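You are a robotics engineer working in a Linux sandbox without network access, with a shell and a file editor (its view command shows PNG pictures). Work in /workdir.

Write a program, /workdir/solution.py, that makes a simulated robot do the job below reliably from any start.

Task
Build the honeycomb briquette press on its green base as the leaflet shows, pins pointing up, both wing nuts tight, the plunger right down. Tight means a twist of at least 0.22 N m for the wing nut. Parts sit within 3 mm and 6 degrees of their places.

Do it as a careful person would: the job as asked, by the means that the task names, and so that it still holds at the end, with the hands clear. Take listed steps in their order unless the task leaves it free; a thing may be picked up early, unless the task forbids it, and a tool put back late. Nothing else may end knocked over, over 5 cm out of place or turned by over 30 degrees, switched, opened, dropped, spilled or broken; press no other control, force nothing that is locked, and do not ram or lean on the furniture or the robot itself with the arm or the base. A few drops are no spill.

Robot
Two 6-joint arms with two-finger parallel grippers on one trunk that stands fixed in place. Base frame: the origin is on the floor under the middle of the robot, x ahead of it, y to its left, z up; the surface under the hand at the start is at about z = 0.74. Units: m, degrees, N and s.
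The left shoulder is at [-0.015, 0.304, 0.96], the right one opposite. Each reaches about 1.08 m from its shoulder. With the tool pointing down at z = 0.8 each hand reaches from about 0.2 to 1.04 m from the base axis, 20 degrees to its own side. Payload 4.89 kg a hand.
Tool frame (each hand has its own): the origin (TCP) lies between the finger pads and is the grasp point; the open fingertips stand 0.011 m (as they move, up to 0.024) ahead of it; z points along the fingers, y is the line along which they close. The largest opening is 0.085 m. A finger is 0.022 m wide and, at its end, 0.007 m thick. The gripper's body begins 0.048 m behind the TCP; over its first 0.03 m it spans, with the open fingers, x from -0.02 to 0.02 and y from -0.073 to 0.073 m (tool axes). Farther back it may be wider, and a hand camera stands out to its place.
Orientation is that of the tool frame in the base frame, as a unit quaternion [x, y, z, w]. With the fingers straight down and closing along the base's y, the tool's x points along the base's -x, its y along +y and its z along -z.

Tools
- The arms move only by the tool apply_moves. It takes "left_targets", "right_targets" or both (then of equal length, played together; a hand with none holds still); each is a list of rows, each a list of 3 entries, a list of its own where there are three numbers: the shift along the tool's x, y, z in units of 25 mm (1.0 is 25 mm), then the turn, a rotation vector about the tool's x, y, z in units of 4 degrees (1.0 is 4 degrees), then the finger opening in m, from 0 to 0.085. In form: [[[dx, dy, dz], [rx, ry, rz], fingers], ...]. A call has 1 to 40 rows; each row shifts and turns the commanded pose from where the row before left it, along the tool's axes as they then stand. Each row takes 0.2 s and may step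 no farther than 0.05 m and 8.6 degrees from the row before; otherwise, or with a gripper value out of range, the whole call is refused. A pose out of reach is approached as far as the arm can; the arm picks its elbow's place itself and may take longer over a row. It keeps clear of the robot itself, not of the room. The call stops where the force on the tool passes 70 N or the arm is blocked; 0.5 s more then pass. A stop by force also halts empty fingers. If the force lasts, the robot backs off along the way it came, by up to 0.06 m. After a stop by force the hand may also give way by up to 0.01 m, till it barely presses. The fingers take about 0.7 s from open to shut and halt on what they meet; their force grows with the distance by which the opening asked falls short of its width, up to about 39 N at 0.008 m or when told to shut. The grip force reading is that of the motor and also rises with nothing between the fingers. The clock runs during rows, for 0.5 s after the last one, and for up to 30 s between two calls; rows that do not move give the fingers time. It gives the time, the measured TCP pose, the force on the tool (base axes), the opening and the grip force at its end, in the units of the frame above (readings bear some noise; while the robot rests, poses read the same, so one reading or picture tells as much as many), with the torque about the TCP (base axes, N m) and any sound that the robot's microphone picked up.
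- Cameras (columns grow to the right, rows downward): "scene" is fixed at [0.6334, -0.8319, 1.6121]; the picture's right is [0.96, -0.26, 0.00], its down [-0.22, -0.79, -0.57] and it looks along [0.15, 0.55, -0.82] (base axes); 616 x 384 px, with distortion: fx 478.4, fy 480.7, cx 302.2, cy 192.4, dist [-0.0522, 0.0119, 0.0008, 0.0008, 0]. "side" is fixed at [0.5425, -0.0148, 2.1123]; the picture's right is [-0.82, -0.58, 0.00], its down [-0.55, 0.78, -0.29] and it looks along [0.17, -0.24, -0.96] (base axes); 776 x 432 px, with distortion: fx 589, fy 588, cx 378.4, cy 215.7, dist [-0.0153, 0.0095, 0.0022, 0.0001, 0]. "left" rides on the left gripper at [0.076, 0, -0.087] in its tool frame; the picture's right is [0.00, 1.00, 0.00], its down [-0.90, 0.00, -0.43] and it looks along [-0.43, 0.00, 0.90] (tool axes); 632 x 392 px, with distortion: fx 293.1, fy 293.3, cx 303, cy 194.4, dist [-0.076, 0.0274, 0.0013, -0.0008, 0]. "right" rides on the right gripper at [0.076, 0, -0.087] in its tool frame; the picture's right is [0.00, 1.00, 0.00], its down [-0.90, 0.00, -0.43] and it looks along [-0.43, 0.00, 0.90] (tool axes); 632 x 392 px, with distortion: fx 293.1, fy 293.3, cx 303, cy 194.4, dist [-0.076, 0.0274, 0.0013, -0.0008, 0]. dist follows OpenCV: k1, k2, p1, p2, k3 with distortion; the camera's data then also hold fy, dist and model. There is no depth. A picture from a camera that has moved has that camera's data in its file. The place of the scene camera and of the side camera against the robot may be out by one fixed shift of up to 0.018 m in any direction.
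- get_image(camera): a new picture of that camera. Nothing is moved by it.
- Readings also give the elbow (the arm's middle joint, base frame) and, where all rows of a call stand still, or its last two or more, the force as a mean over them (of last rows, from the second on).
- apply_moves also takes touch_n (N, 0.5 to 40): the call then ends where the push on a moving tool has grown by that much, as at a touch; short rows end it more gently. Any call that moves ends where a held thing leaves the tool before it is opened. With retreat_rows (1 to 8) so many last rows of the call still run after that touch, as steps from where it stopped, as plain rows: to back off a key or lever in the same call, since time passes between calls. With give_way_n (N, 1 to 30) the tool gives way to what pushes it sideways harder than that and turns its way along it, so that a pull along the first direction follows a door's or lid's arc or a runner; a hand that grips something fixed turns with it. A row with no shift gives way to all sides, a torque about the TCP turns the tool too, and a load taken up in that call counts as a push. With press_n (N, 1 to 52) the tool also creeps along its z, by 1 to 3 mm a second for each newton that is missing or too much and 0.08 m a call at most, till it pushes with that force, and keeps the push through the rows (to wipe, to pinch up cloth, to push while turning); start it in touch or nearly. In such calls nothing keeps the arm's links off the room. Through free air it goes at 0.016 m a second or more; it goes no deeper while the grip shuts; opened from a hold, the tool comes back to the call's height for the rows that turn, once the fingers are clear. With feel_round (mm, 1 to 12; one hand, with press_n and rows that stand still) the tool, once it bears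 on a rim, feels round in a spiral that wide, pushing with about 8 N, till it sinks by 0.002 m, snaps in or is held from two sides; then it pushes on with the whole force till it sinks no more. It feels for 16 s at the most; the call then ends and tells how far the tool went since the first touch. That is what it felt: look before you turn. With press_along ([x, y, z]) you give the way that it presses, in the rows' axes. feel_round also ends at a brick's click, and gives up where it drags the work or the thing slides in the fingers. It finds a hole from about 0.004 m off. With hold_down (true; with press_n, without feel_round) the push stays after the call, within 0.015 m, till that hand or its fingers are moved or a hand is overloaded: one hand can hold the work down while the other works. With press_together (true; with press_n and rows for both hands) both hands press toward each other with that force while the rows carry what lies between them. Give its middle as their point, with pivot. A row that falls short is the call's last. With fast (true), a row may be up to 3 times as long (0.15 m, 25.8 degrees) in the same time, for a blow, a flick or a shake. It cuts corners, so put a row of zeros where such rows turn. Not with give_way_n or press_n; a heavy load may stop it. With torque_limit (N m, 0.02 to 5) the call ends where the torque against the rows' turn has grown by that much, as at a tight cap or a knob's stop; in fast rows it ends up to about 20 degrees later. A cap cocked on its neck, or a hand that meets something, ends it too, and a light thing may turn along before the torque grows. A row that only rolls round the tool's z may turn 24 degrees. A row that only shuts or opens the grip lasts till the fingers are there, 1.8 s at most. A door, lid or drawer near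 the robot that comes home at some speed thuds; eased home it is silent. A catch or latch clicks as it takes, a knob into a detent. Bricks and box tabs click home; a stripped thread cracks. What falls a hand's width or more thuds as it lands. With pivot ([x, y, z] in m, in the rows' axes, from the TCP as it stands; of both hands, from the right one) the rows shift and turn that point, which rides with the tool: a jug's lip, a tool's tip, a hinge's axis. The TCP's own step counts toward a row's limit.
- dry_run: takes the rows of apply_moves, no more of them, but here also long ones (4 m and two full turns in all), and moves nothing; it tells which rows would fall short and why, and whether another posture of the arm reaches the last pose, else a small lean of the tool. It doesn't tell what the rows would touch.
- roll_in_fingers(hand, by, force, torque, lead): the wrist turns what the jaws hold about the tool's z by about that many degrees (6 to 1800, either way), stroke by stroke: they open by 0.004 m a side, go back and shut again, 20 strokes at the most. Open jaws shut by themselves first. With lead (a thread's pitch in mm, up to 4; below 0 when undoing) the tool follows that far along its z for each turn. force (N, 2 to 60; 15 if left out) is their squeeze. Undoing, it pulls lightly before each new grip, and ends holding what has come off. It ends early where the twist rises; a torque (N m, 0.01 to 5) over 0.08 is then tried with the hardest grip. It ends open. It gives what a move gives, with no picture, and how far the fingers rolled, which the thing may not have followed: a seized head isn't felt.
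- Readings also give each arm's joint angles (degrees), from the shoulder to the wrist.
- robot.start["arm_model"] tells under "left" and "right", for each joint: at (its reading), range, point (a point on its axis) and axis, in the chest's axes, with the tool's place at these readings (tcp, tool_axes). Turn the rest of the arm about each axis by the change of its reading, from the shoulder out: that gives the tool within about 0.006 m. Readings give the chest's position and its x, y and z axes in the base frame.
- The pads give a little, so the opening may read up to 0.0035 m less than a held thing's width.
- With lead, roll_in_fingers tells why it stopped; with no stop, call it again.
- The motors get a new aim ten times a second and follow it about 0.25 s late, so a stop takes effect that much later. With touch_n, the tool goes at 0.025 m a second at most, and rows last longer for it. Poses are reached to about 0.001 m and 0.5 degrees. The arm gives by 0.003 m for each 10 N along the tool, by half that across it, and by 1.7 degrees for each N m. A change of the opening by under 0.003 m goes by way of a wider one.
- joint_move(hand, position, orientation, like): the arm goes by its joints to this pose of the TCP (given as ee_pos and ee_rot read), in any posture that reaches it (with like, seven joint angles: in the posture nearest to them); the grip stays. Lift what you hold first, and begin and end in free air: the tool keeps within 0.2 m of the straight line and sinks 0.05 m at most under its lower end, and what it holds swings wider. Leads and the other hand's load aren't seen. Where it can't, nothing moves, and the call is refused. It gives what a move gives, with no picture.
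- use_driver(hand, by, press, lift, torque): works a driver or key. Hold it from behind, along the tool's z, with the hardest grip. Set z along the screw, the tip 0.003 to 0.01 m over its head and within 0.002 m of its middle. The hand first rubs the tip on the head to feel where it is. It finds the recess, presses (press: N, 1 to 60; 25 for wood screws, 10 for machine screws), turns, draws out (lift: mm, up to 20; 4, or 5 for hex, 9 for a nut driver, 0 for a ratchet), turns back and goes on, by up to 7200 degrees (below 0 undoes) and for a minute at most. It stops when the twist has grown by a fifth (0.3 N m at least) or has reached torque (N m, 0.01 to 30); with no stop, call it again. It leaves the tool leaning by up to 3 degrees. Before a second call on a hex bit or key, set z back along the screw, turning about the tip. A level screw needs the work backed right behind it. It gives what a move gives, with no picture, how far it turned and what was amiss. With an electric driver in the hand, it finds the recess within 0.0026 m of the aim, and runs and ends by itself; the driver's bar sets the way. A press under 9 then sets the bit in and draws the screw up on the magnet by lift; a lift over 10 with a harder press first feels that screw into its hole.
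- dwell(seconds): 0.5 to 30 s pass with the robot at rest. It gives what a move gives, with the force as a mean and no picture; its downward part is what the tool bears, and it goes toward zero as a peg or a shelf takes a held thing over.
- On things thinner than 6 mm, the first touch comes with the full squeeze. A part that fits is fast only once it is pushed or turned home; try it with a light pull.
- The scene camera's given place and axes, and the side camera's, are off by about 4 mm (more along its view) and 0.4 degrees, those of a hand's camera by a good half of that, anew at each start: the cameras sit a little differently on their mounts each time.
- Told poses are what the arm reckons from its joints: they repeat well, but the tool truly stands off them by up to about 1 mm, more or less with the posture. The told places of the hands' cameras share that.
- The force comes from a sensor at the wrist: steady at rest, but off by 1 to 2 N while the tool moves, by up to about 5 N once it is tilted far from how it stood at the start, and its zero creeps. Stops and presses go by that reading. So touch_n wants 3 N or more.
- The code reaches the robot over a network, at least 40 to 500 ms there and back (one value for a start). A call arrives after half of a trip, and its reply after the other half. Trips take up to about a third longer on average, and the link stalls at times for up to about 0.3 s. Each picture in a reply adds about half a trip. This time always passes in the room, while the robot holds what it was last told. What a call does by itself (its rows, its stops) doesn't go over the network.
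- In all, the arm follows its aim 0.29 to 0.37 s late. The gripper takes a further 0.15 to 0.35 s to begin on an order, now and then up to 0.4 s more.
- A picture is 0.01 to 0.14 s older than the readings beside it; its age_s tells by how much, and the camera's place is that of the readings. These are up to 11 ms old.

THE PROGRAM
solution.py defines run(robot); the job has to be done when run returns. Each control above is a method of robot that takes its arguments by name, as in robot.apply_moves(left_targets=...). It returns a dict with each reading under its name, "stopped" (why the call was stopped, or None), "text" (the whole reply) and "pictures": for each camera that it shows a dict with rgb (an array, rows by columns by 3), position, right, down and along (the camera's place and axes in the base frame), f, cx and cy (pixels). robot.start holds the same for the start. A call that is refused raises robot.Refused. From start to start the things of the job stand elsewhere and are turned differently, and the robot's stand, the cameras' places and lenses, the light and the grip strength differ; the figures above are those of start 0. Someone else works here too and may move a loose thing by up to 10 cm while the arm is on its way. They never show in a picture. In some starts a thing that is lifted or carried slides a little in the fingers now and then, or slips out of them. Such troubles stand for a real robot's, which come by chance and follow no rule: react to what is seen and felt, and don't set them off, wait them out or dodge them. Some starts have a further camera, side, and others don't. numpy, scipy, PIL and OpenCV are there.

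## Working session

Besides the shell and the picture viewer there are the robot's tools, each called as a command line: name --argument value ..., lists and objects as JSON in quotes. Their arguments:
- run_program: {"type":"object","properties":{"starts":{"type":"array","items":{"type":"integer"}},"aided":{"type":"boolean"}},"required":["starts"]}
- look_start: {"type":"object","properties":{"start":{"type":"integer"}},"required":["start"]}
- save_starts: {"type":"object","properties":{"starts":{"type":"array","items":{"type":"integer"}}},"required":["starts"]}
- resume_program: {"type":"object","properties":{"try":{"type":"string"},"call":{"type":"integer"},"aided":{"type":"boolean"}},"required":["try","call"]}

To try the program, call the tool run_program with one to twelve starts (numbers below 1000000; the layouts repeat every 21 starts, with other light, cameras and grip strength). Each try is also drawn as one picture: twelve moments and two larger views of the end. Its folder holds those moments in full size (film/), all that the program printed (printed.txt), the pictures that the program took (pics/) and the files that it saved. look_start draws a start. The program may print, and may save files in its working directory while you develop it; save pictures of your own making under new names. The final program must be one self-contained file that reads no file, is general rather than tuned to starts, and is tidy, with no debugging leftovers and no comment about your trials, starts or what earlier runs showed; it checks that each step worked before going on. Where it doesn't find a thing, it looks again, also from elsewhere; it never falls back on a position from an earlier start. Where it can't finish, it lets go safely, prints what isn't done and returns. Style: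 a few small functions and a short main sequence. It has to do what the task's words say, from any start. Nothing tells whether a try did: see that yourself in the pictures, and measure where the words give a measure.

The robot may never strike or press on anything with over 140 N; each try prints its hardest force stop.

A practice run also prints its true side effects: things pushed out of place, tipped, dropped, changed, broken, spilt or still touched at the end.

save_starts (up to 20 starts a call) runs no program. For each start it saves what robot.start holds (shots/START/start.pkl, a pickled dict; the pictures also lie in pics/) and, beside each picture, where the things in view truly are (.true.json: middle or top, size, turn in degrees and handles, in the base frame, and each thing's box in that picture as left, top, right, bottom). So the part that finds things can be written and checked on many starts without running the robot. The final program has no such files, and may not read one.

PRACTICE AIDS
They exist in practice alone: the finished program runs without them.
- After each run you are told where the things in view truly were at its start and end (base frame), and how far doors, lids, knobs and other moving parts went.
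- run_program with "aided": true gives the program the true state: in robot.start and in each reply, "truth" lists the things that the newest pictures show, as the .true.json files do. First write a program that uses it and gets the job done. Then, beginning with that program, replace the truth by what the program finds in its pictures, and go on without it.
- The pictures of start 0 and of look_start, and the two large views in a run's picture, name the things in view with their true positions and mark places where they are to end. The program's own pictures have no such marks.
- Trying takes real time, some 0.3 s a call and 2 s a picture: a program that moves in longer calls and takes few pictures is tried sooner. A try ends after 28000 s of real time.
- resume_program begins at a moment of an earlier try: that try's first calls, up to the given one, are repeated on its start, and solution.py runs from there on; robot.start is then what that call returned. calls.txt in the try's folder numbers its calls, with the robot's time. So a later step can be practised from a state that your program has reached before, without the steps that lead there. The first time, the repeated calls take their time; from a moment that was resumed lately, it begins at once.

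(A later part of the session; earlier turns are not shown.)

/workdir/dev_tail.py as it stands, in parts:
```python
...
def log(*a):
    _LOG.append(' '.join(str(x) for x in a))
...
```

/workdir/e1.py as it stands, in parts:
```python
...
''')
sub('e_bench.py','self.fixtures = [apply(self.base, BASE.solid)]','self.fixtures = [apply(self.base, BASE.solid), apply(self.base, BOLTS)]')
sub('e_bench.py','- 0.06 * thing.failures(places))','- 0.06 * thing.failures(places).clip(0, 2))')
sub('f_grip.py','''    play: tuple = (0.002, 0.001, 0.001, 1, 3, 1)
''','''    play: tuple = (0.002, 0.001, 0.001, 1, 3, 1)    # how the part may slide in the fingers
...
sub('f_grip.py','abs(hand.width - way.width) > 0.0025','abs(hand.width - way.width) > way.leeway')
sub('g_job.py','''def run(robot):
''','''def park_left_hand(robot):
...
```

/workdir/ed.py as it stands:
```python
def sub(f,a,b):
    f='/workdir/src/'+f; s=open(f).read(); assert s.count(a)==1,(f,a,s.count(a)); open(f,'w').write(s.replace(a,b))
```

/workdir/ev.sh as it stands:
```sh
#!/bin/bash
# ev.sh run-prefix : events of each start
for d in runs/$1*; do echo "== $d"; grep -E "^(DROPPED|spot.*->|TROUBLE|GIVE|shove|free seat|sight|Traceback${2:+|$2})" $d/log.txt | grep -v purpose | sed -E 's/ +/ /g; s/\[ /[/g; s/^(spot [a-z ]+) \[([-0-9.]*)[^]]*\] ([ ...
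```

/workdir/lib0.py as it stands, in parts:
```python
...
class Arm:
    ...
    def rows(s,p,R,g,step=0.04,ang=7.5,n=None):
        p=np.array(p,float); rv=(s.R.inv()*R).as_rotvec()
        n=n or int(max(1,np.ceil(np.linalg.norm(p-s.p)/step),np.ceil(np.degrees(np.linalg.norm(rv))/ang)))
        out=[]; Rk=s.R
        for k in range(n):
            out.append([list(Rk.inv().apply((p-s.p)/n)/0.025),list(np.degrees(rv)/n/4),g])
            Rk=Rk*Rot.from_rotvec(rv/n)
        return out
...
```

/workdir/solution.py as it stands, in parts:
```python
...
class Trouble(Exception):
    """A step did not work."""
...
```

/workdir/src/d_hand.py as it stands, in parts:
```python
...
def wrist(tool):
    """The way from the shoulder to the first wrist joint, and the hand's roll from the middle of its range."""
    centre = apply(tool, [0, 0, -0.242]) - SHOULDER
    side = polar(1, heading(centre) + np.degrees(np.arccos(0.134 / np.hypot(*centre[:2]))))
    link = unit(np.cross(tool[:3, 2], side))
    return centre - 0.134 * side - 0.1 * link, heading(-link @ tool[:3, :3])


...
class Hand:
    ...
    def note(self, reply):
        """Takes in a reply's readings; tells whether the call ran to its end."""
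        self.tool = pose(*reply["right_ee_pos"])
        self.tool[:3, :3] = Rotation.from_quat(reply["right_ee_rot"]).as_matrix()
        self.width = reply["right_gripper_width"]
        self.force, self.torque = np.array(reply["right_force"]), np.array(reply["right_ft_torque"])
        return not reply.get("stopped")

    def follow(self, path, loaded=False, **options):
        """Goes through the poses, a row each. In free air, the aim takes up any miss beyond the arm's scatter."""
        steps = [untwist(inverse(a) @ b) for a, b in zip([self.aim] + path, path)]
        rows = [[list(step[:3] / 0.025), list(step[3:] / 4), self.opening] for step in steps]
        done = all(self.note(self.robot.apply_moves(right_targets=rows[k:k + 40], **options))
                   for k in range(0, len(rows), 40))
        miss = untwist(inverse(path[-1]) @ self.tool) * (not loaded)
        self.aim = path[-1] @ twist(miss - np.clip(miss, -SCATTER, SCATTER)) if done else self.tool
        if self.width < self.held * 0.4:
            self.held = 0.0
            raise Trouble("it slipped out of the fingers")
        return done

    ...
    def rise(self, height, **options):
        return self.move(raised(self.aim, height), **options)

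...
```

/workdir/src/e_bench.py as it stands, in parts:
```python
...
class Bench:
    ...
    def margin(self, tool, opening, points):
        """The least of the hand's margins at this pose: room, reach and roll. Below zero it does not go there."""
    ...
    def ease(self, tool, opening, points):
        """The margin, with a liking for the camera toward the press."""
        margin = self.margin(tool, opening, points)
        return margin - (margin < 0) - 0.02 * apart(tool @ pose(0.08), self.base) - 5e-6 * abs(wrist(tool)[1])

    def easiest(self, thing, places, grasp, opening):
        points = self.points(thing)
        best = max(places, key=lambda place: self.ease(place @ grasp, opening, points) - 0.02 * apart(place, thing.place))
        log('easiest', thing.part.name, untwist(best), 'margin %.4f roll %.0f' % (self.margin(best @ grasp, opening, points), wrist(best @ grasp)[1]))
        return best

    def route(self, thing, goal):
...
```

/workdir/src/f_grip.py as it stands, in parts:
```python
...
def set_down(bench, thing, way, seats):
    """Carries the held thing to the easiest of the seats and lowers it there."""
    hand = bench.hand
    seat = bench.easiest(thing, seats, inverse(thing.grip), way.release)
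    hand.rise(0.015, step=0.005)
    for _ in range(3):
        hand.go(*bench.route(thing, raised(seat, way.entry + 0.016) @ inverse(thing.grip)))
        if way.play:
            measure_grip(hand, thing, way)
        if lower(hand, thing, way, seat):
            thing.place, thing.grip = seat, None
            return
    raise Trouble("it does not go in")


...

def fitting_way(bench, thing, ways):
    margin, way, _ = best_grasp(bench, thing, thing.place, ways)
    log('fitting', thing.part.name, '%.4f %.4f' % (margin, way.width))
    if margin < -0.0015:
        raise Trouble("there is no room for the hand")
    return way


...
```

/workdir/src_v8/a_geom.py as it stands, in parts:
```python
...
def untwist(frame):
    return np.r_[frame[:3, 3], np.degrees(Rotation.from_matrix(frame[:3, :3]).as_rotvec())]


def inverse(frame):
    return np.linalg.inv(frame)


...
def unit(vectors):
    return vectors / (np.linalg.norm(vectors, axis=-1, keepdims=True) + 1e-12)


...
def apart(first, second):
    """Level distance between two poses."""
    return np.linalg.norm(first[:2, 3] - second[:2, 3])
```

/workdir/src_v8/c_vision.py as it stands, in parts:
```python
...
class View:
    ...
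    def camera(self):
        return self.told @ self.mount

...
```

```bash
cd /workdir && python3 - <<'E'
from ed import sub
sub('d_hand.py','''        done = all(self.note(self.robot.apply_moves(right_targets=rows[k:k + 40], **options))
                   for k in range(0, len(rows), 40))
''','''        try:
            done = all(self.note(self.robot.apply_moves(right_targets=rows[k:k + 40], **options))
                       for k in range(0, len(rows), 40))
        except self.robot.Refused as refusal:
            self.aim = self.tool
            raise Trouble(f"a move was refused ({refusal})") from refusal
''')
sub('f_grip.py','''def fitting_way(bench, thing, ways):
''','''def fitting_way(bench, thing, ways):
    """The easiest of the ways, if there is room for it."""
''')
E
cat > final.sh <<'E'
#!/bin/bash
# final.sh : the delivered file
cd /workdir; cat src/*.py | grep -vE '^\s*log\(' > solution.py; python3 -m py_compile solution.py
E
chmod +x final.sh; ./final.sh; wc solution.py; awk 'length > 120 {print FILENAME": "FNR": "length}' solution.py; grep -n "log(\|mm(" solution.py; python3 -m pyflakes solution.py 2>&1 | head; python3 - <<'E'
import ast,collections,re
s=open('/workdir/solution.py').read(); t=ast.parse(s)
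names=[n.name for n in ast.walk(t) if isinstance(n,(ast.FunctionDef,ast.ClassDef))]+[x.id for n in t.body if isinstance(n,ast.Assign) for x in n.targets if isinstance(x,ast.Name)]+[a.asname or a.name for n in t.body if isinstance(n,(ast.Import,ast.ImportFrom)) for a in n.names]
print([n for n in names if len(re.findall(r'\b%s\b'%n,s))<2])
print(sorted([(n.end_lineno-n.lineno+1,n.name) for n in ast.walk(t) if isinstance(n,ast.FunctionDef)])[-12:])
E
```

```text
 1434  8762 70508 solution.py
solution.py: 448: 124
solution.py: 525: 121
solution.py: 888: 122
144:    colour: tuple = ()                          # ranges of log(R/G) and log(G/B)
257:        logs = np.log(cv2.GaussianBlur(rgb, (0, 0), 0.9) + 4)
462:    seen = np.dstack([grain_of(np.log(sample(view.light, pixels) + 0.003), 0.008),
python3.13: No module named pyflakes
['run']
[(16, 'screw_down'), (17, 'locate'), (17, 'match_ends'), (20, '__init__'), (20, 'outline'), (20, 'route'), (22, 'hunt'), (23, 'free_seat'), (23, 'take'), (24, 'shove'), (27, 'spot'), (33, 'fit')]
```

```bash
cd /workdir && sed -n '448p;525p;888p' solution.py; sed -n 1,12p src/d_hand.py | cat -A | head -5; tail -c 200 src/c_vision.py | cat -A | tail -3; grep -n -B3 -A1 "^# -----" solution.py | cut -c1-90
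```

```text
    points, eye = feet + axes * np.r_[-0.006, np.linspace(0.005, 0.078, 6), 0.092][:, None], unit(view.camera[:3, 3] - feet)
        turns = Rotation.from_rotvec(rng.normal(0, 0.4 * size, flips.shape)) * turns[young] * Rotation.from_rotvec(flips)
        best = max(places, key=lambda place: self.ease(place @ grasp, opening, points) - 0.02 * apart(place, thing.place))
$
# ---------------------------------------------------------------- the hand$
$
DOWN = np.diag([-1.0, 1, -1, 1])    # fingers down, closing along y, the camera on the -x side$
SHOULDER = np.array([0.06, -0.42, 0.96])$
tions in (((tip, 0.012, 0.009), (tip - 0.007, 0.012, 0.015), (tip - 0.042, 0.013, 0.016)),$
                             ((tip - 0.04, 0.015, 0.016), (tip - 0.046, 0.02, 0.03), (-0.07, 0.02, 0.065)))]$
22-    """A step did not work."""
23-
24-
25:# ---------------------------------------------------------------- geometry
26-
--
91-    return np.linalg.norm(first[:2, 3] - second[:2, 3])
92-
93-
94:# ---------------------------------------------------------------- the parts
95-
--
228-               + [([0, y, 0.006], [0, y, 0.122], 0.003, 0.003) for y in (-0.037, 0.037
229-
230-
231:# ---------------------------------------------------------------- seeing
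232-
--
539-            for sections in (((tip, 0.012, 0.009), (tip - 0.007, 0.012, 0.015), (tip -
540-                             ((tip - 0.04, 0.015, 0.016), (tip - 0.046, 0.02, 0.03), (
541-
542:# ---------------------------------------------------------------- the hand
543-
--
686-        return View(reply["pictures"]["right"], self.mount).without(finger_bodies(self
687-
688-
689:# ---------------------------------------------------------------- the table
690-
--
910-        return level + [goal]
911-
912-
913:# ---------------------------------------------------------------- gripping and placin
914-
--
1082-    return not thing.lost
1083-
1084-
1085:# ---------------------------------------------------------------- what has fallen or
1086-
--
1228-            return remedy(bench, thing)
1229-
1230-
1231:# ---------------------------------------------------------------- fitting a part
1232-
--
1281-        bring(bench, thing, way, seats)
1282-    raise Trouble(f"the {thing.part.name} does not go right down")
1283-
1284:# ---------------------------------------------------------------- the wing nuts
1285-
--
1336-    return pose(*spot, heading(spot - SHOULDER) + 40)
1337-
1338-
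1339:# ---------------------------------------------------------------- the job
1340-
```

```bash
cd /workdir && python3 - <<'E'
from ed import sub
sub('c_vision.py','''    points, eye = feet + axes * np.r_[-0.006, np.linspace(0.005, 0.078, 6), 0.092][:, None], unit(view.camera[:3, 3] - feet)
''','''    points = feet + axes * np.r_[-0.006, np.linspace(0.005, 0.078, 6), 0.092][:, None]
    eye = unit(view.camera[:3, 3] - feet)
''')
sub('c_vision.py','''        turns = Rotation.from_rotvec(rng.normal(0, 0.4 * size, flips.shape)) * turns[young] * Rotation.from_rotvec(flips)
''','''        nudges = rng.normal(0, 0.4 * size, flips.shape)
        turns = Rotation.from_rotvec(nudges) * turns[young] * Rotation.from_rotvec(flips)
''')
sub('e_bench.py','''        points = self.points(thing)
        best = max(places, key=lambda place: self.ease(place @ grasp, opening, points) - 0.02 * apart(place, thing.place))
        log('easiest', thing.part.name, untwist(best), 'margin %.4f roll %.0f' % (self.margin(best @ grasp, opening, points), wrist(best @ grasp)[1]))
        return best
''','''        """Of these places for the thing, the one that is easiest for the hand."""
        points = self.points(thing)
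        return max(places, key=lambda at: self.ease(at @ grasp, opening, points) - 0.02 * apart(at, thing.place))
''')
sub('f_grip.py','''    hand.rise(0.015, step=0.005)
''','''    log('easiest', thing.part.name, untwist(seat), 'margin %.4f' % bench.margin(seat @ inverse(thing.grip), way.release, bench.points(thing)))
    hand.rise(0.015, step=0.005)
''')
for f in ('d_hand.py','g_job.py'):
    s=open('src/'+f).read(); open('src/'+f,'w').write('\n'+s)
E
./mk.sh
```

```text
(no output)
```

run_program --starts '[32,33,34,35,36,37,38,39]'

```text
start 32: the program ran to its end; ended at 1060 s after 413 calls; force stops 0; side effects: none; picture: runs/026_start32/film.png
truly, at the start (base frame, m): lifting plate middle [0.83, -0.193, 0.757], turned -40.0 degrees; core pin middle [0.724, -0.239, 0.789], turned -142.0 degrees; core pin middle [0.699, -0.259, 0.789], turned -142.0 degrees; core pin middle [0.674, -0.279, 0.789], turned -142.0 degrees; core pin middle [0.649, -0.299, 0.789], turned -142.0 degrees; core pin middle [0.623, -0.318, 0.789], turned -142.0 degrees; core pin middle [0.598, -0.338, 0.789], turned -142.0 degrees; core pin middle [0.573, -0.358, 0.789], turned -142.0 degrees; red press barrel middle [0.558, -0.496, 0.775], turned -36.0 degrees; yellow filling collar middle [0.967, -0.367, 0.757], turned -49.0 degrees; black plunger middle [0.754, -0.596, 0.811], turned -51.0 degrees; wing nut middle [0.867, -0.419, 0.752], turned 11.0 degrees; wing nut middle [0.913, -0.48, 0.752], turned -14.0 degrees; yellow guard plate middle [0.509, -0.643, 0.781], turned -135.0 degrees; white geared roller middle [0.436, -0.606, 0.769], turned 135.0 degrees; red geared roller middle [0.374, -0.559, 0.769], turned -45.0 degrees
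truly, at the end (base frame, m): lifting plate middle [0.778, -0.41, 0.765], turned 45.0 degrees; core pin middle [0.758, -0.429, 0.791], turned 103.0 degrees; core pin middle [0.785, -0.437, 0.791], turned 104.0 degrees; core pin middle [0.805, -0.417, 0.791], turned 164.0 degrees; core pin middle [0.797, -0.39, 0.791], turned -76.0 degrees; core pin middle [0.778, -0.409, 0.791], turned -76.0 degrees; core pin middle [0.771, -0.383, 0.791], turned -15.0 degrees; core pin middle [0.751, -0.402, 0.791], turned 75.0 degrees; red press barrel middle [0.778, -0.41, 0.803], turned 45.0 degrees; yellow filling collar middle [0.778, -0.409, 0.845], turned -169.0 degrees; black plunger middle [0.778, -0.41, 0.839], turned 44.0 degrees; wing nut middle [0.84, -0.348, 0.785], turned 172.0 degrees; wing nut middle [0.716, -0.472, 0.785], turned 9.0 degrees; pin block middle [0.649, -0.299, 0.752], turned -142.0 degrees; press leaflet middle [1.01, -0.642, 0.873], turned -135.0 degrees; plate rest middle [0.83, -0.193, 0.747], turned -130.0 degrees

start 33: the program ran to its end; ended at 1932 s after 698 calls; force stops 0; side effects: none; picture: runs/026_start33/film.png
truly, at the start (base frame, m): lifting plate middle [0.887, -0.194, 0.757], turned -42.0 degrees; core pin middle [0.796, -0.247, 0.789], turned -161.0 degrees; core pin middle [0.766, -0.258, 0.789], turned -161.0 degrees; core pin middle [0.735, -0.268, 0.789], turned -161.0 degrees; core pin middle [0.705, -0.279, 0.789], turned -161.0 degrees; core pin middle [0.675, -0.289, 0.789], turned -161.0 degrees; core pin middle [0.645, -0.3, 0.789], turned -161.0 degrees; core pin middle [0.614, -0.311, 0.789], turned -161.0 degrees; red press barrel middle [0.584, -0.477, 0.775], turned -45.0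 degrees; yellow filling collar middle [1.032, -0.347, 0.757], turned -132.0 degrees; black plunger middle [0.775, -0.631, 0.811], turned -24.0 degrees; wing nut middle [0.94, -0.403, 0.752], turned -173.0 degrees; wing nut middle [0.761, -0.496, 0.752], turned -37.0 degrees; yellow guard plate middle [0.545, -0.608, 0.781], turned -135.0 degrees; yellow guard plate middle [0.58, -0.643, 0.781], turned -135.0 degrees; white geared roller middle [0.472, -0.57, 0.769], turned 135.0 degrees
truly, at the end (base frame, m): lifting plate middle [0.813, -0.374, 0.765], turned 45.0 degrees; core pin middle [0.821, -0.401, 0.791], turned 29.0 degrees; core pin middle [0.84, -0.382, 0.791], turned 165.0 degrees; core pin middle [0.833, -0.354, 0.791], turned 105.0 degrees; core pin middle [0.793, -0.394, 0.791], turned 165.0 degrees; core pin middle [0.813, -0.374, 0.791], turned 163.0 degrees; core pin middle [0.806, -0.347, 0.791], turned 164.0 degrees; core pin middle [0.786, -0.367, 0.791], turned -29.0 degrees; red press barrel middle [0.813, -0.374, 0.803], turned 45.0 degrees; yellow filling collar middle [0.814, -0.374, 0.845], turned 125.0 degrees; black plunger middle [0.814, -0.374, 0.839], turned 46.0 degrees; wing nut middle [0.876, -0.312, 0.785], turned 19.0 degrees; wing nut middle [0.751, -0.437, 0.785], turned -4.0 degrees; pin block middle [0.705, -0.279, 0.752], turned -161.0 degrees; plate rest middle [0.887, -0.194, 0.747], turned -132.0 degrees; press leaflet middle [1.029, -0.631, 0.873], turned -134.0 degrees
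barrel: it is no longer there
barrel: it does not go in
wing nut: it slipped out of the fingers
wing nut: the fingers missed the wings
wing nut: the nut neither runs freely nor comes tight

start 34: the program ran to its end; ended at 911 s after 376 calls; force stops 0; side effects: none; picture: runs/026_start34/film.png
truly, at the start (base frame, m): lifting plate middle [0.867, -0.166, 0.757], turned -43.0 degrees; core pin middle [0.785, -0.233, 0.789], turned -155.0 degrees; core pin middle [0.756, -0.247, 0.789], turned -155.0 degrees; core pin middle [0.727, -0.261, 0.789], turned -155.0 degrees; core pin middle [0.698, -0.274, 0.789], turned -155.0 degrees; core pin middle [0.669, -0.288, 0.789], turned -155.0 degrees; core pin middle [0.64, -0.302, 0.789], turned -155.0 degrees; core pin middle [0.612, -0.315, 0.789], turned -155.0 degrees; red press barrel middle [0.588, -0.46, 0.775], turned -52.0 degrees; yellow filling collar middle [1.008, -0.302, 0.757], turned 122.0 degrees; black plunger middle [0.776, -0.625, 0.811], turned -97.0 degrees; wing nut middle [0.969, -0.488, 0.752], turned -90.0 degrees; wing nut middle [0.94, -0.408, 0.752], turned 156.0 degrees; red geared roller middle [0.409, -0.523, 0.769], turned -45.0 degrees; white geared roller middle [0.472, -0.57, 0.769], turned 135.0 degrees; yellow guard plate middle [0.545, -0.608, 0.781], turned -135.0 degrees
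truly, at the end (base frame, m): lifting plate middle [0.813, -0.375, 0.765], turned 45.0 degrees; core pin middle [0.833, -0.355, 0.791], turned 30.0 degrees; core pin middle [0.841, -0.381, 0.791], turned 163.0 degrees; core pin middle [0.82, -0.402, 0.791], turned 103.0 degrees; core pin middle [0.794, -0.394, 0.791], turned 163.0 degrees; core pin middle [0.813, -0.375, 0.791], turned 164.0 degrees; core pin middle [0.806, -0.347, 0.791], turned 164.0 degrees; core pin middle [0.786, -0.367, 0.791], turned 0.0 degrees; red press barrel middle [0.813, -0.375, 0.803], turned 45.0 degrees; yellow filling collar middle [0.812, -0.374, 0.845], turned 3.0 degrees; black plunger middle [0.813, -0.374, 0.839], turned -135.0 degrees; wing nut middle [0.751, -0.437, 0.785], turned 10.0 degrees; wing nut middle [0.876, -0.312, 0.785], turned -164.0 degrees; pin block middle [0.698, -0.274, 0.752], turned -155.0 degrees; press leaflet middle [1.046, -0.607, 0.873], turned -135.0 degrees; plate rest middle [0.867, -0.166, 0.747], turned -133.0 degrees

start 35: the program ran to its end; ended at 3334 s after 946 calls; force stops 0; side effects: none; picture: runs/026_start35/film.png
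truly, at the start (base frame, m): lifting plate middle [0.892, -0.184, 0.757], turned -37.0 degrees; core pin middle [0.771, -0.201, 0.789], turned -134.0 degrees; core pin middle [0.749, -0.224, 0.789], turned -134.0 degrees; core pin middle [0.726, -0.246, 0.789], turned -134.0 degrees; core pin middle [0.704, -0.269, 0.789], turned -134.0 degrees; core pin middle [0.682, -0.292, 0.789], turned -134.0 degrees; core pin middle [0.659, -0.315, 0.789], turned -134.0 degrees; core pin middle [0.637, -0.338, 0.789], turned -134.0 degrees; red press barrel middle [0.607, -0.48, 0.775], turned -52.0 degrees; yellow filling collar middle [1.042, -0.319, 0.757], turned 31.0 degrees; black plunger middle [0.778, -0.593, 0.811], turned 44.0 degrees; wing nut middle [0.881, -0.417, 0.752], turned -7.0 degrees; wing nut middle [0.824, -0.512, 0.752], turned -17.0 degrees; yellow guard plate middle [0.545, -0.608, 0.781], turned -135.0 degrees; yellow guard plate middle [0.58, -0.643, 0.781], turned -135.0 degrees; white geared roller middle [0.472, -0.57, 0.769], turned 135.0 degrees
truly, at the end (base frame, m): lifting plate middle [0.813, -0.375, 0.765], turned 45.0 degrees; core pin middle [0.771, -0.201, 0.789], turned -134.0 degrees; core pin middle [0.749, -0.224, 0.789], turned -134.0 degrees; core pin middle [0.821, -0.401, 0.791], turned 105.0 degrees; core pin middle [0.841, -0.382, 0.791], turned -75.0 degrees; core pin middle [0.682, -0.291, 0.789], turned -120.0 degrees; core pin middle [0.659, -0.315, 0.789], turned -134.0 degrees; core pin middle [0.637, -0.338, 0.789], turned -134.0 degrees; red press barrel middle [0.608, -0.479, 0.775], turned -52.0 degrees; yellow filling collar middle [1.042, -0.319, 0.757], turned 31.0 degrees; black plunger middle [0.778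, -0.593, 0.811], turned 44.0 degrees; wing nut middle [0.899, -0.431, 0.752], turned 134.0 degrees; wing nut middle [0.824, -0.512, 0.752], turned -17.0 degrees; press leaflet middle [1.026, -0.638, 0.873], turned -133.0 degrees; pin block middle [0.704, -0.269, 0.752], turned -134.0 degrees; yellow guard plate middle [0.58, -0.643, 0.781], turned -135.0 degrees
pin: the hand met something
pin: it slipped out of the fingers
pin: the fingers did not close on it properly
pin: the fingers did not close on it properly
pin: it is no longer there
pin: the fingers did not close on it properly
pin: it is no longer there
Stopped: the pin cannot be picked up. Not fitted: pins, barrel, wing nuts, collar, plunger.

start 36: the program ran to its end; ended at 1037 s after 415 calls; force stops 0; side effects: none; picture: runs/026_start36/film.png
truly, at the start (base frame, m): lifting plate middle [0.882, -0.173, 0.757], turned -44.0 degrees; core pin middle [0.793, -0.229, 0.789], turned -159.0 degrees; core pin middle [0.763, -0.241, 0.789], turned -159.0 degrees; core pin middle [0.733, -0.253, 0.789], turned -159.0 degrees; core pin middle [0.703, -0.264, 0.789], turned -159.0 degrees; core pin middle [0.674, -0.276, 0.789], turned -159.0 degrees; core pin middle [0.644, -0.288, 0.789], turned -159.0 degrees; core pin middle [0.614, -0.299, 0.789], turned -159.0 degrees; red press barrel middle [0.568, -0.454, 0.775], turned -48.0 degrees; yellow filling collar middle [1.009, -0.32, 0.757], turned -54.0 degrees; black plunger middle [0.751, -0.545, 0.811], turned -90.0 degrees; wing nut middle [0.916, -0.386, 0.752], turned 37.0 degrees; wing nut middle [0.907, -0.473, 0.752], turned -18.0 degrees; red geared roller middle [0.409, -0.523, 0.769], turned -45.0 degrees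; white geared roller middle [0.472, -0.57, 0.769], turned 135.0 degrees; yellow guard plate middle [0.545, -0.608, 0.781], turned -135.0 degrees
truly, at the end (base frame, m): lifting plate middle [0.813, -0.375, 0.765], turned 45.0 degrees; core pin middle [0.794, -0.394, 0.791], turned 90.0 degrees; core pin middle [0.821, -0.401, 0.791], turned 105.0 degrees; core pin middle [0.84, -0.382, 0.791], turned 164.0 degrees; core pin middle [0.833, -0.354, 0.791], turned 104.0 degrees; core pin middle [0.813, -0.375, 0.791], turned 164.0 degrees; core pin middle [0.786, -0.367, 0.791], turned 105.0 degrees; core pin middle [0.806, -0.348, 0.791], turned 46.0 degrees; red press barrel middle [0.813, -0.375, 0.803], turned 45.0 degrees; yellow filling collar middle [0.812, -0.374, 0.845], turned -174.0 degrees; black plunger middle [0.813, -0.374, 0.839], turned -135.0 degrees; wing nut middle [0.876, -0.312, 0.785], turned -178.0 degrees; wing nut middle [0.751, -0.437, 0.785], turned 12.0 degrees; pin block middle [0.703, -0.264, 0.752], turned -159.0 degrees; press leaflet middle [1.044, -0.577, 0.873], turned -140.0 degrees; plate rest middle [0.882, -0.173, 0.747], turned -134.0 degrees
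collar: it is no longer there

start 37: the program ran to its end; ended at 2207 s after 707 calls; force stops 0; side effects: none; picture: runs/026_start37/film.png
truly, at the start (base frame, m): lifting plate middle [0.911, -0.118, 0.757], turned -41.0 degrees; core pin middle [0.806, -0.158, 0.789], turned -138.0 degrees; core pin middle [0.782, -0.179, 0.789], turned -138.0 degrees; core pin middle [0.758, -0.201, 0.789], turned -138.0 degrees; core pin middle [0.735, -0.222, 0.789], turned -138.0 degrees; core pin middle [0.711, -0.243, 0.789], turned -138.0 degrees; core pin middle [0.687, -0.265, 0.789], turned -138.0 degrees; core pin middle [0.663, -0.286, 0.789], turned -138.0 degrees; red press barrel middle [0.647, -0.44, 0.775], turned -32.0 degrees; yellow filling collar middle [1.049, -0.28, 0.757], turned -150.0 degrees; black plunger middle [0.801, -0.573, 0.811], turned -19.0 degrees; wing nut middle [0.93, -0.356, 0.752], turned -98.0 degrees; wing nut middle [0.952, -0.401, 0.752], turned -145.0 degrees; red geared roller middle [0.445, -0.488, 0.769], turned -45.0 degrees; white geared roller middle [0.507, -0.535, 0.769], turned 135.0 degrees; roller cradle middle [0.476, -0.511, 0.746], turned -135.0 degrees
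truly, at the end (base frame, m): lifting plate middle [0.848, -0.34, 0.765], turned -135.0 degrees; core pin middle [0.821, -0.332, 0.791], turned 43.0 degrees; core pin middle [0.869, -0.319, 0.791], turned 104.0 degrees; core pin middle [0.875, -0.346, 0.791], turned 165.0 degrees; core pin middle [0.855, -0.366, 0.791], turned 105.0 degrees; core pin middle [0.829, -0.359, 0.791], turned -14.0 degrees; core pin middle [0.848, -0.339, 0.791], turned -14.0 degrees; core pin middle [0.841, -0.312, 0.791], turned 75.0 degrees; red press barrel middle [0.849, -0.339, 0.803], turned 45.0 degrees; yellow filling collar middle [0.848, -0.338, 0.845], turned 90.0 degrees; black plunger middle [0.849, -0.339, 0.839], turned 44.0 degrees; wing nut middle [0.786, -0.401, 0.785], turned -163.0 degrees; wing nut middle [0.911, -0.277, 0.785], turned -158.0 degrees; pin block middle [0.735, -0.222, 0.752], turned -138.0 degrees; press leaflet middle [1.051, -0.603, 0.873], turned -136.0 degrees; plate rest middle [0.911, -0.119, 0.747], turned -131.0 degrees
plunger: it does not go in
plunger: it does not go in
plunger: it does not go in
plunger: it does not go in

start 38: the program ran to its end; ended at 1339 s after 477 calls; force stops 0; side effects: none; picture: runs/026_start38/film.png
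truly, at the start (base frame, m): lifting plate middle [0.88, -0.163, 0.757], turned -39.0 degrees; core pin middle [0.79, -0.233, 0.789], turned -160.0 degrees; core pin middle [0.76, -0.244, 0.789], turned -160.0 degrees; core pin middle [0.73, -0.256, 0.789], turned -160.0 degrees; core pin middle [0.7, -0.267, 0.789], turned -160.0 degrees; core pin middle [0.67, -0.278, 0.789], turned -160.0 degrees; core pin middle [0.64, -0.289, 0.789], turned -160.0 degrees; core pin middle [0.61, -0.3, 0.789], turned -160.0 degrees; red press barrel middle [0.586, -0.451, 0.775], turned -34.0 degrees; yellow filling collar middle [1.007, -0.341, 0.757], turned -169.0 degrees; black plunger middle [0.757, -0.589, 0.811], turned -175.0 degrees; wing nut middle [0.87, -0.455, 0.752], turned 42.0 degrees; wing nut middle [0.82, -0.495, 0.752], turned 178.0 degrees; red geared roller middle [0.409, -0.523, 0.769], turned -45.0 degrees; white geared roller middle [0.472, -0.57, 0.769], turned 135.0 degrees; roller cradle middle [0.441, -0.546, 0.746], turned -135.0 degrees
truly, at the end (base frame, m): lifting plate middle [0.814, -0.374, 0.765], turned 45.0 degrees; core pin middle [0.821, -0.402, 0.791], turned 30.0 degrees; core pin middle [0.84, -0.381, 0.791], turned 164.0 degrees; core pin middle [0.833, -0.354, 0.791], turned 104.0 degrees; core pin middle [0.794, -0.394, 0.791], turned 164.0 degrees; core pin middle [0.813, -0.375, 0.791], turned 146.0 degrees; core pin middle [0.806, -0.347, 0.791], turned 105.0 degrees; core pin middle [0.786, -0.367, 0.791], turned 45.0 degrees; red press barrel middle [0.813, -0.375, 0.803], turned -135.0 degrees; yellow filling collar middle [0.814, -0.375, 0.845], turned 67.0 degrees; black plunger middle [0.812, -0.374, 0.839],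 turned -135.0 degrees; wing nut middle [0.876, -0.312, 0.785], turned 180.0 degrees; wing nut middle [0.751, -0.437, 0.785], turned -171.0 degrees; pin block middle [0.7, -0.267, 0.752], turned -160.0 degrees; press leaflet middle [1.069, -0.595, 0.873], turned -135.0 degrees; plate rest middle [0.88, -0.163, 0.747], turned -129.0 degrees
plunger: it does not go in

start 39: the program ran to its end; ended at 949 s after 413 calls; force stops 0; side effects: none; picture: runs/026_start39/film.png
truly, at the start (base frame, m): lifting plate middle [0.918, -0.187, 0.757], turned -42.0 degrees; core pin middle [0.735, -0.173, 0.789], turned -130.0 degrees; core pin middle [0.714, -0.198, 0.789], turned -130.0 degrees; core pin middle [0.694, -0.222, 0.789], turned -130.0 degrees; core pin middle [0.673, -0.247, 0.789], turned -130.0 degrees; core pin middle [0.653, -0.271, 0.789], turned -130.0 degrees; core pin middle [0.632, -0.296, 0.789], turned -130.0 degrees; core pin middle [0.612, -0.321, 0.789], turned -130.0 degrees; red press barrel middle [0.621, -0.48, 0.775], turned 131.0 degrees; yellow filling collar middle [1.036, -0.335, 0.757], turned -133.0 degrees; black plunger middle [0.796, -0.587, 0.811], turned 34.0 degrees; wing nut middle [0.903, -0.423, 0.752], turned 80.0 degrees; wing nut middle [0.811, -0.481, 0.752], turned 168.0 degrees; red geared roller middle [0.409, -0.523, 0.769], turned -45.0 degrees; white geared roller middle [0.472, -0.57, 0.769], turned 135.0 degrees; yellow guard plate middle [0.545, -0.608, 0.781], turned -135.0 degrees
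truly, at the end (base frame, m): lifting plate middle [0.813, -0.374, 0.765], turned -135.0 degrees; core pin middle [0.786, -0.367, 0.791], turned 58.0 degrees; core pin middle [0.813, -0.374, 0.791], turned 164.0 degrees; core pin middle [0.833, -0.354, 0.791], turned 105.0 degrees; core pin middle [0.84, -0.382, 0.791], turned 164.0 degrees; core pin middle [0.821, -0.402, 0.791], turned 104.0 degrees; core pin middle [0.793, -0.394, 0.791], turned -16.0 degrees; core pin middle [0.806, -0.347, 0.791], turned 73.0 degrees; red press barrel middle [0.813, -0.375, 0.803], turned -135.0 degrees; yellow filling collar middle [0.813, -0.375, 0.845], turned 122.0 degrees; black plunger middle [0.813, -0.374, 0.839], turned 45.0 degrees; wing nut middle [0.876, -0.312, 0.785], turned -14.0 degrees; wing nut middle [0.751, -0.437, 0.785], turned 12.0 degrees; pin block middle [0.673, -0.247, 0.752], turned -130.0 degrees; press leaflet middle [1.067, -0.569, 0.873], turned -138.0 degrees; plate rest middle [0.918, -0.187, 0.747], turned -132.0 degrees
```

```bash
cd /workdir; ./ev.sh 026 "fitting|tight" | cut -c1-120
```

```text
== runs/026_start32
fitting wing nut 0.003 0.004
free seat 0.006 [0.891 -0.437 0.742 0. 0. 135]
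tight 12 dz 1.5
tight 12 dz 1.6
== runs/026_start33
fitting wing nut 0.010 0.037
free seat 0.006 [0.742 -0.500 0.742 0. 0. 135]
TROUBLE barrel it is no longer there
spot barrel 0.7 0.65 tilt 0 -> [0.673 -0.507 0.739 0. 0. -44]
TROUBLE barrel it does not go in
spot barrel 0.64 0.58 tilt 0 -> [0.671 -0.506 0.739 0. 0. -48]
TROUBLE wing nut it slipped out of the fingers
spot wing nut 0.36 0.49 tilt 91 -> [0.923 -0.384 0.749 -69 -71 73]
fitting wing nut -0.009 0.036
fitting wing nut 0.014 0.039
free seat 0.006 [0.950 -0.389 0.749 -74 -61 60]
spot wing nut 0.32 0.57 tilt 89 -> [0.950 -0.389 0.748 48 -82 -67]
fitting wing nut 0.010 0.036
free seat 0.006 [0.655 -0.394 0.747 6.833 52 157]
spot wing nut 0.55 0.48 tilt 1 -> [0.652 -0.403 0.739 0. 0. 53]
tight 12 dz 2.1
TROUBLE wing nut the fingers missed the wings
spot wing nut 0.45 0.41 tilt 0 -> [0.750 -0.435 0.780 0. 0. 24 ]
spot wing nut 0.5 0.47 tilt 1 -> [0.750 -0.435 0.780 0. 0. 23]
TROUBLE wing nut the nut neither runs freely nor comes tight
spot wing nut 0.41 0.36 tilt 1 -> [0.750 -0.435 0.780 0. 0. -7.364]
spot wing nut 0.45 0.4 tilt 2 -> [0.750 -0.435 0.780 0. 0. -7.610]
spot wing nut 0.45 0.39 tilt 2 -> [0.750 -0.435 0.780 0. 0. -7.315]
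tight 12 dz 1.4
== runs/026_start34
tight 12 dz 1.7
tight 12 dz 1.5
== runs/026_start35
fitting wing nut 0.013 0.004
free seat 0.006 [0.899 -0.431 0.742 0. 0. 134]
spot pin 0.25 0.68 tilt 112 -> [0.862 -0.382 0.776 58 95 -7.326]
sight 0.25 +0.025 [0.4 0.9 2.0 | 0.0 0.0 0.0]
sight 0.25 +0.014 [1.2 2.6 0.1 | 1.7 -0.8 0.7]
fitting pin -0.147 0.012
fitting pin 0.001 0.012
free seat -0.009 [0.628 -0.300 0.746 84 34 34]
shove pin 7.799e-05 [0.948 -0.437 0.765 80 -161 -0. ] [0.898 -0.400 0.765 80 -161 -0. ]
spot pin 0.21 0.87 tilt 90 -> [0.827 -0.479 0.745 52 101 109]
sight 0.33 +0.054 [-0.3 -0.0 6.0 | 0.4 2.0 -0.0]
sight 0.39 +0.082 [-0.5 0.1 -0.5 | 0.0 0.0 -0.0]
fitting pin -0.011 0.012
fitting pin 0.001 0.012
free seat 0.006 [0.955 -0.462 0.746 75 -58 -58]
sight 0.08 -0.011 [3.5 0.3 30 | 0.0 -0.0 0.0]
sight 0.05 +0.004 [-4.6 -0.2 32 | 0.0 6.0 0.0]
spot pin 0.21 0.62 tilt 91 -> [0.939 -0.571 0.747 30 -88 -40]
sight 0.37 +0.035 [-1.1 1.1 1.4 | -1.4 -1.4 0.0]
sight 0.42 +0.097 [-0.5 0.4 -3.0 | 1.4 1.4 -0.0]
fitting pin -0.003 0.012
fitting pin 0.013 0.012
free seat 0.006 [0.955 -0.462 0.746 75 -58 -58]
TROUBLE pin the hand met something
spot pin 0.07 0.53 tilt 93 -> [0.940 -0.570 0.748 5.606 -93 -15]
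sight 0.34 +0.012 [-0.3 1.5 1.9 | -1.9 -0.5 0.1]
sight 0.43 +0.093 [0.1 -1.0 -2.5 | 0.0 0.0 -0.0]
fitting pin -0.005 0.012
fitting pin 0.012 0.012
free seat 0.006 [0.955 -0.462 0.746 75 -58 -58]
sight 0.45 +0.107 [-0.5 -0.0 -0.5 | 0.0 -0.0 0.0]
sight 0.43 +0.102 [0.0 0.0 -0.5 | 0.0 -0.0 0.0]
fitting pin 0.008 0.012
free seat 0.001 [0.687 -0.416 0.740 0. 0. 44]
TROUBLE pin it slipped out of the fingers
spot pin 0.48 0.33 tilt 1 -> [0.683 -0.290 0.762 0. 0. 0.305]
spot pin 0.41 0.33 tilt 134 -> [0.683 -0.290 0.762 0. 0. -0.397]
spot pin -0.83 0.36 tilt 26 -> [0.809 -0.561 0.748 -13 -24 -69]
TROUBLE pin the fingers did not close on it properly
spot pin 0.42 0.28 tilt 20 -> [0.683 -0.290 0.762 0. 0. 0.153]
spot pin 0.36 0.34 tilt 153 -> [0.801 -0.169 0.746 0. 0. -0.029]
spot pin -0.81 0.37 tilt 158 -> [0.794 -0.537 0.819 155 -57 27]
spot pin -0.77 0.38 tilt 31 -> [0.563 -0.395 0.745 20 27 84]
TROUBLE pin the fingers did not close on it properly
spot pin 0.39 0.28 tilt 19 -> [0.683 -0.290 0.762 0. 0. 0.150]
spot pin 0.35 0.33 tilt 2 -> [0.801 -0.168 0.746 0. 0. 0.182 ]
spot pin -0.81 0.39 tilt 16 -> [0.653 -0.319 0.746 16 -0.388 -55]
spot pin -0.84 0.4 tilt 11 -> [0.817 -0.571 0.731 -9.192 -8.470 113]
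fitting pin 0.015 0.012
free seat 0.006 [0.757 -0.515 0.740 0. 0. 44]
TROUBLE pin it is no longer there
spot pin 0.01 0.27 tilt 20 -> [0.822 -0.403 0.755 -14 13 2.722]
spot pin 0.16 0.53 tilt 178 -> [0.790 -0.553 0.833 -105 144 1.634]
fitting pin -0.295 0.012
fitting pin 0.012 0.012
free seat -0.009 [0.628 -0.300 0.746 84 34 34]
shove pin -0.023 [0.815 -0.566 0.770 166 69 0. ] [0.771 -0.523 0.770 166 69 0. ]
spot pin 0.03 0.29 tilt 21 -> [0.843 -0.382 0.748 -14 -22 135]
spot pin -0.14 0.41 tilt 2 -> [0.784 -0.549 0.747 1.090 -2.122 -1.630]
spot pin -0.47 0.44 tilt 4 -> [0.795 -0.552 0.746 2.549 -2.635 -53]
TROUBLE pin the fingers did not close on it properly
spot pin 0.05 0.27 tilt 18 -> [0.824 -0.401 0.753 -0.641 20 103 ]
spot pin 0.35 0.48 tilt 157 -> [0.690 -0.516 0.823 -22 -168 32]
fitting pin -0.206 0.012
fitting pin 0.009 0.012
free seat -0.009 [0.628 -0.300 0.746 84 34 34]
shove pin -0.001 [0.657 -0.562 0.767 62 168 0. ] [0.697 -0.515 0.767 62 168 0. ]
spot pin -0.3 0.25 tilt 20 -> [0.823 -0.402 0.759 -22 -5.210 -102]
spot pin -0.38 0.45 tilt 21 -> [0.782 -0.547 0.749 -12 -18 64]
spot pin 0.32 0.42 tilt 4 -> [0.845 -0.380 0.752 2.450 -3.149 17]
fitting pin 0.008 0.012
free seat 0.006 [0.729 -0.515 0.740 0. 0. 14]
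TROUBLE pin it is no longer there
spot pin 0.04 0.29 tilt 150 -> [0.682 -0.444 0.816 117 125 -45]
spot pin -0.11 0.42 tilt 1 -> [0.823 -0.401 0.748 0.916 -0.622 176]
spot pin 0.2 0.37 tilt 146 -> [0.988 -0.485 0.810 44 141 -20]
spot pin 0.22 0.35 tilt 155 -> [0.687 -0.443 0.818 -158 -69 38 ]
fitting pin -0.003 0.012
fitting pin -0.003 0.012
shove pin -0.016 [0.811 -0.375 0.774 169 60 0. ] [0.850 -0.423 0.774 169 60 0. ]
spot pin 0.37 0.31 tilt 1 -> [0.683 -0.290 0.762 0. 0. 0.191]
spot pin 0.31 0.43 tilt 144 -> [0.766 -0.501 0.810 144 -38 31]
spot pin 0.26 0.37 tilt 1 -> [0.842 -0.381 0.748 1.011 -0.212 75]
fitting pin -0.167 0.012
fitting pin 0.005 0.012
free seat -0.009 [0.628 -0.300 0.746 84 34 34]
shove pin -0.017 [0.818 -0.544 0.763 159 83 0. ] [0.767 -0.509 0.763 159 83 0. ]
spot pin 0.19 0.24 tilt 126 -> [0.920 -0.559 0.793 62 -126 63]
spot pin 0.36 0.42 tilt 160 -> [0.750 -0.596 0.823 119 -106 8.925]
spot pin 0.44 0.42 tilt 4 -> [0.684 -0.291 0.762 0. 0. 0.031]
fitting pin 0.015 0.012
free seat -0.183 [0.643 -0.258 0.746 84 34 34]
shove pin -2.775e-17 [0.677 -0.265 0.788 178 23 0. ] [0.693 -0.325 0.788 178 23 0. ]
spot pin 0.36 0.36 tilt 155 -> [0.681 -0.439 0.819 0.467 -158 22]
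spot pin 0.36 0.32 tilt 165 -> [0.767 -0.342 0.740 0. 0. -0.493]
spot pin 0.21 0.44 tilt 158 -> [0.676 -0.435 0.823 -12 -162 22]
fitting pin -0.212 0.012
fitting pin 0.008 0.012
free seat -0.009 [0.628 -0.300 0.746 84 34 34]
shove pin 0.002 [0.652 -0.422 0.766 169 61 0. ] [0.692 -0.469 0.766 169 61 0. ]
spot pin 0.21 0.27 tilt 1 -> [0.844 -0.382 0.749 0.963 -0.564 -83]
spot pin 0.22 0.41 tilt 19 -> [0.732 -0.617 0.742 -23 -6.489 -141]
spot pin 0.2 0.38 tilt 5 -> [0.846 -0.380 0.750 -1.565 -4.960 100 ]
spot pin 0.28 0.42 tilt 7 -> [0.849 -0.376 0.751 8.611 1.851 -116 ]
fitting pin -0.003 0.012
fitting pin -0.003 0.012
shove pin -0.013 [0.837 -0.352 0.776 174 44 0. ] [0.867 -0.406 0.776 174 44 0. ]
GIVE UP the pin cannot be picked up
== runs/026_start36
fitting wing nut 0.012 0.037
free seat 0.006 [0.927 -0.401 0.741 0. 0. 135 ]
tight 12 dz 1.9
tight 12 dz 1.3
TROUBLE collar it is no longer there
spot collar 0.84 0.81 tilt 2 -> [0.986 -0.381 0.739 0. 0. 0.293 ]
== runs/026_start37
fitting wing nut 0.003 0.004
free seat 0.006 [0.905 -0.424 0.742 0. 0. 134]
tight 12 dz 2.0
tight 12 dz 1.6
TROUBLE plunger it does not go in
spot plunger 0.59 0.55 tilt 0 -> [0.807 -0.581 0.740 0. 0. -18]
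TROUBLE plunger it does not go in
spot plunger 0.57 0.48 tilt 0 -> [0.808 -0.577 0.740 0. 0. -18 ]
TROUBLE plunger it does not go in
spot plunger 0.56 0.5 tilt 0 -> [0.814 -0.580 0.740 0. 0. -18 ]
TROUBLE plunger it does not go in
spot plunger 0.51 0.47 tilt 0 -> [0.819 -0.581 0.740 0. 0. -17 ]
== runs/026_start38
fitting wing nut 0.015 0.004
free seat 0.006 [0.869 -0.458 0.742 0. 0. 134]
tight 12 dz 1.4
tight 12 dz 1.3
TROUBLE plunger it does not go in
spot plunger 0.57 0.54 tilt 0 -> [0.755 -0.587 0.740 0. 0. 4.933]
== runs/026_start39
fitting wing nut 0.010 0.004
free seat 0.006 [0.841 -0.488 0.742 0. 0. 134]
fitting wing nut 0.015 0.004
free seat 0.006 [0.898 -0.431 0.742 0. 0. 134]
tight 12 dz 1.2
tight 12 dz 1.8
```

```bash
cd /workdir && ls && wc -l src/*.py && ls runs | tail -20 && cat ev.sh
```

```text
__pycache__
base0.npy
bases.pkl
cal0.npy
crop.py
dev_tail.py
e1.py
ed.py
ev.sh
final.sh
h1.py
h2.py
h3.py
h4.py
h5.py
h6.py
h7.py
hunt_2.pkl
hunt_8.pkl
lay.pkl
lay.py
lg.sh
lib0.py
m1.py
m2.py
m3.py
m4.py
m5.py
mk.sh
mont.py
o1.txt
o2.txt
off.py
p0.py
p1.py
p2.py
p3.py
p4.py
p5.py
pics
pins_true.pkl
q1.py
q2.py
q3.py
q4.py
q5.py
q6.py
q7.py
q8.py
q9.py
r1.py
r10.py
r11.py
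r12.py
r13.py
r14.py
r15.py
r16.py
r17.py
r18.py
r19.py
r2.py
r20.py
r3.py
r4.py
r5.py
r6.py
r7.py
r8.py
r9.py
runs
s1.py
s10.py
s2.py
s3.py
s4.py
s5.py
s6.py
s7.py
s8.py
s9.py
shots
show.py
solution.py
src
src_v1
src_v2
src_v3
src_v4
src_v5
src_v6
src_v7
src_v8
start0
sv.py
t1.py
t10.py
t11.py
t12.py
t2.py
t3.py
t4.py
t5.py
t6.py
t7.py
t8.py
t9.py
truth.py
v
vis0.py
x1.py
x2.py
x3.py
x4.py
x5.py
x5a.py
x6.py
x7.py
x7a.py
x8.py
zoom.py
   92 src/a_geom.py
  137 src/b_parts.py
  313 src/c_vision.py
  148 src/d_hand.py
  230 src/e_bench.py
  385 src/f_grip.py
  156 src/g_job.py
 1461 total
022_start28
022_start29
022_start30
022_start31
023_start30
024_start28
024_start29
024_start30
024_start31
025_start29
025_start30
025_start31
026_start32
026_start33
026_start34
026_start35
026_start36
026_start37
026_start38
026_start39
#!/bin/bash
# ev.sh run-prefix : events of each start
for d in runs/$1*; do echo "== $d"; grep -E "^(DROPPED|spot.*->|TROUBLE|GIVE|shove|free seat|sight|Traceback${2:+|$2})" $d/log.txt | grep -v purpose | sed -E 's/ +/ /g; s/\[ /[/g; s/^(spot [a-z ]+) \[([-0-9.]*)[^]]*\] ([-0-9.]+) .* (tilt [0-9]+)/\1 \2 \3 \4/; s/([0-9]\.[0-9]{3})[0-9]+/\1/g; s/([0-9]{2})\.[0-9]+/\1/g' | cut -c1-130; done
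```

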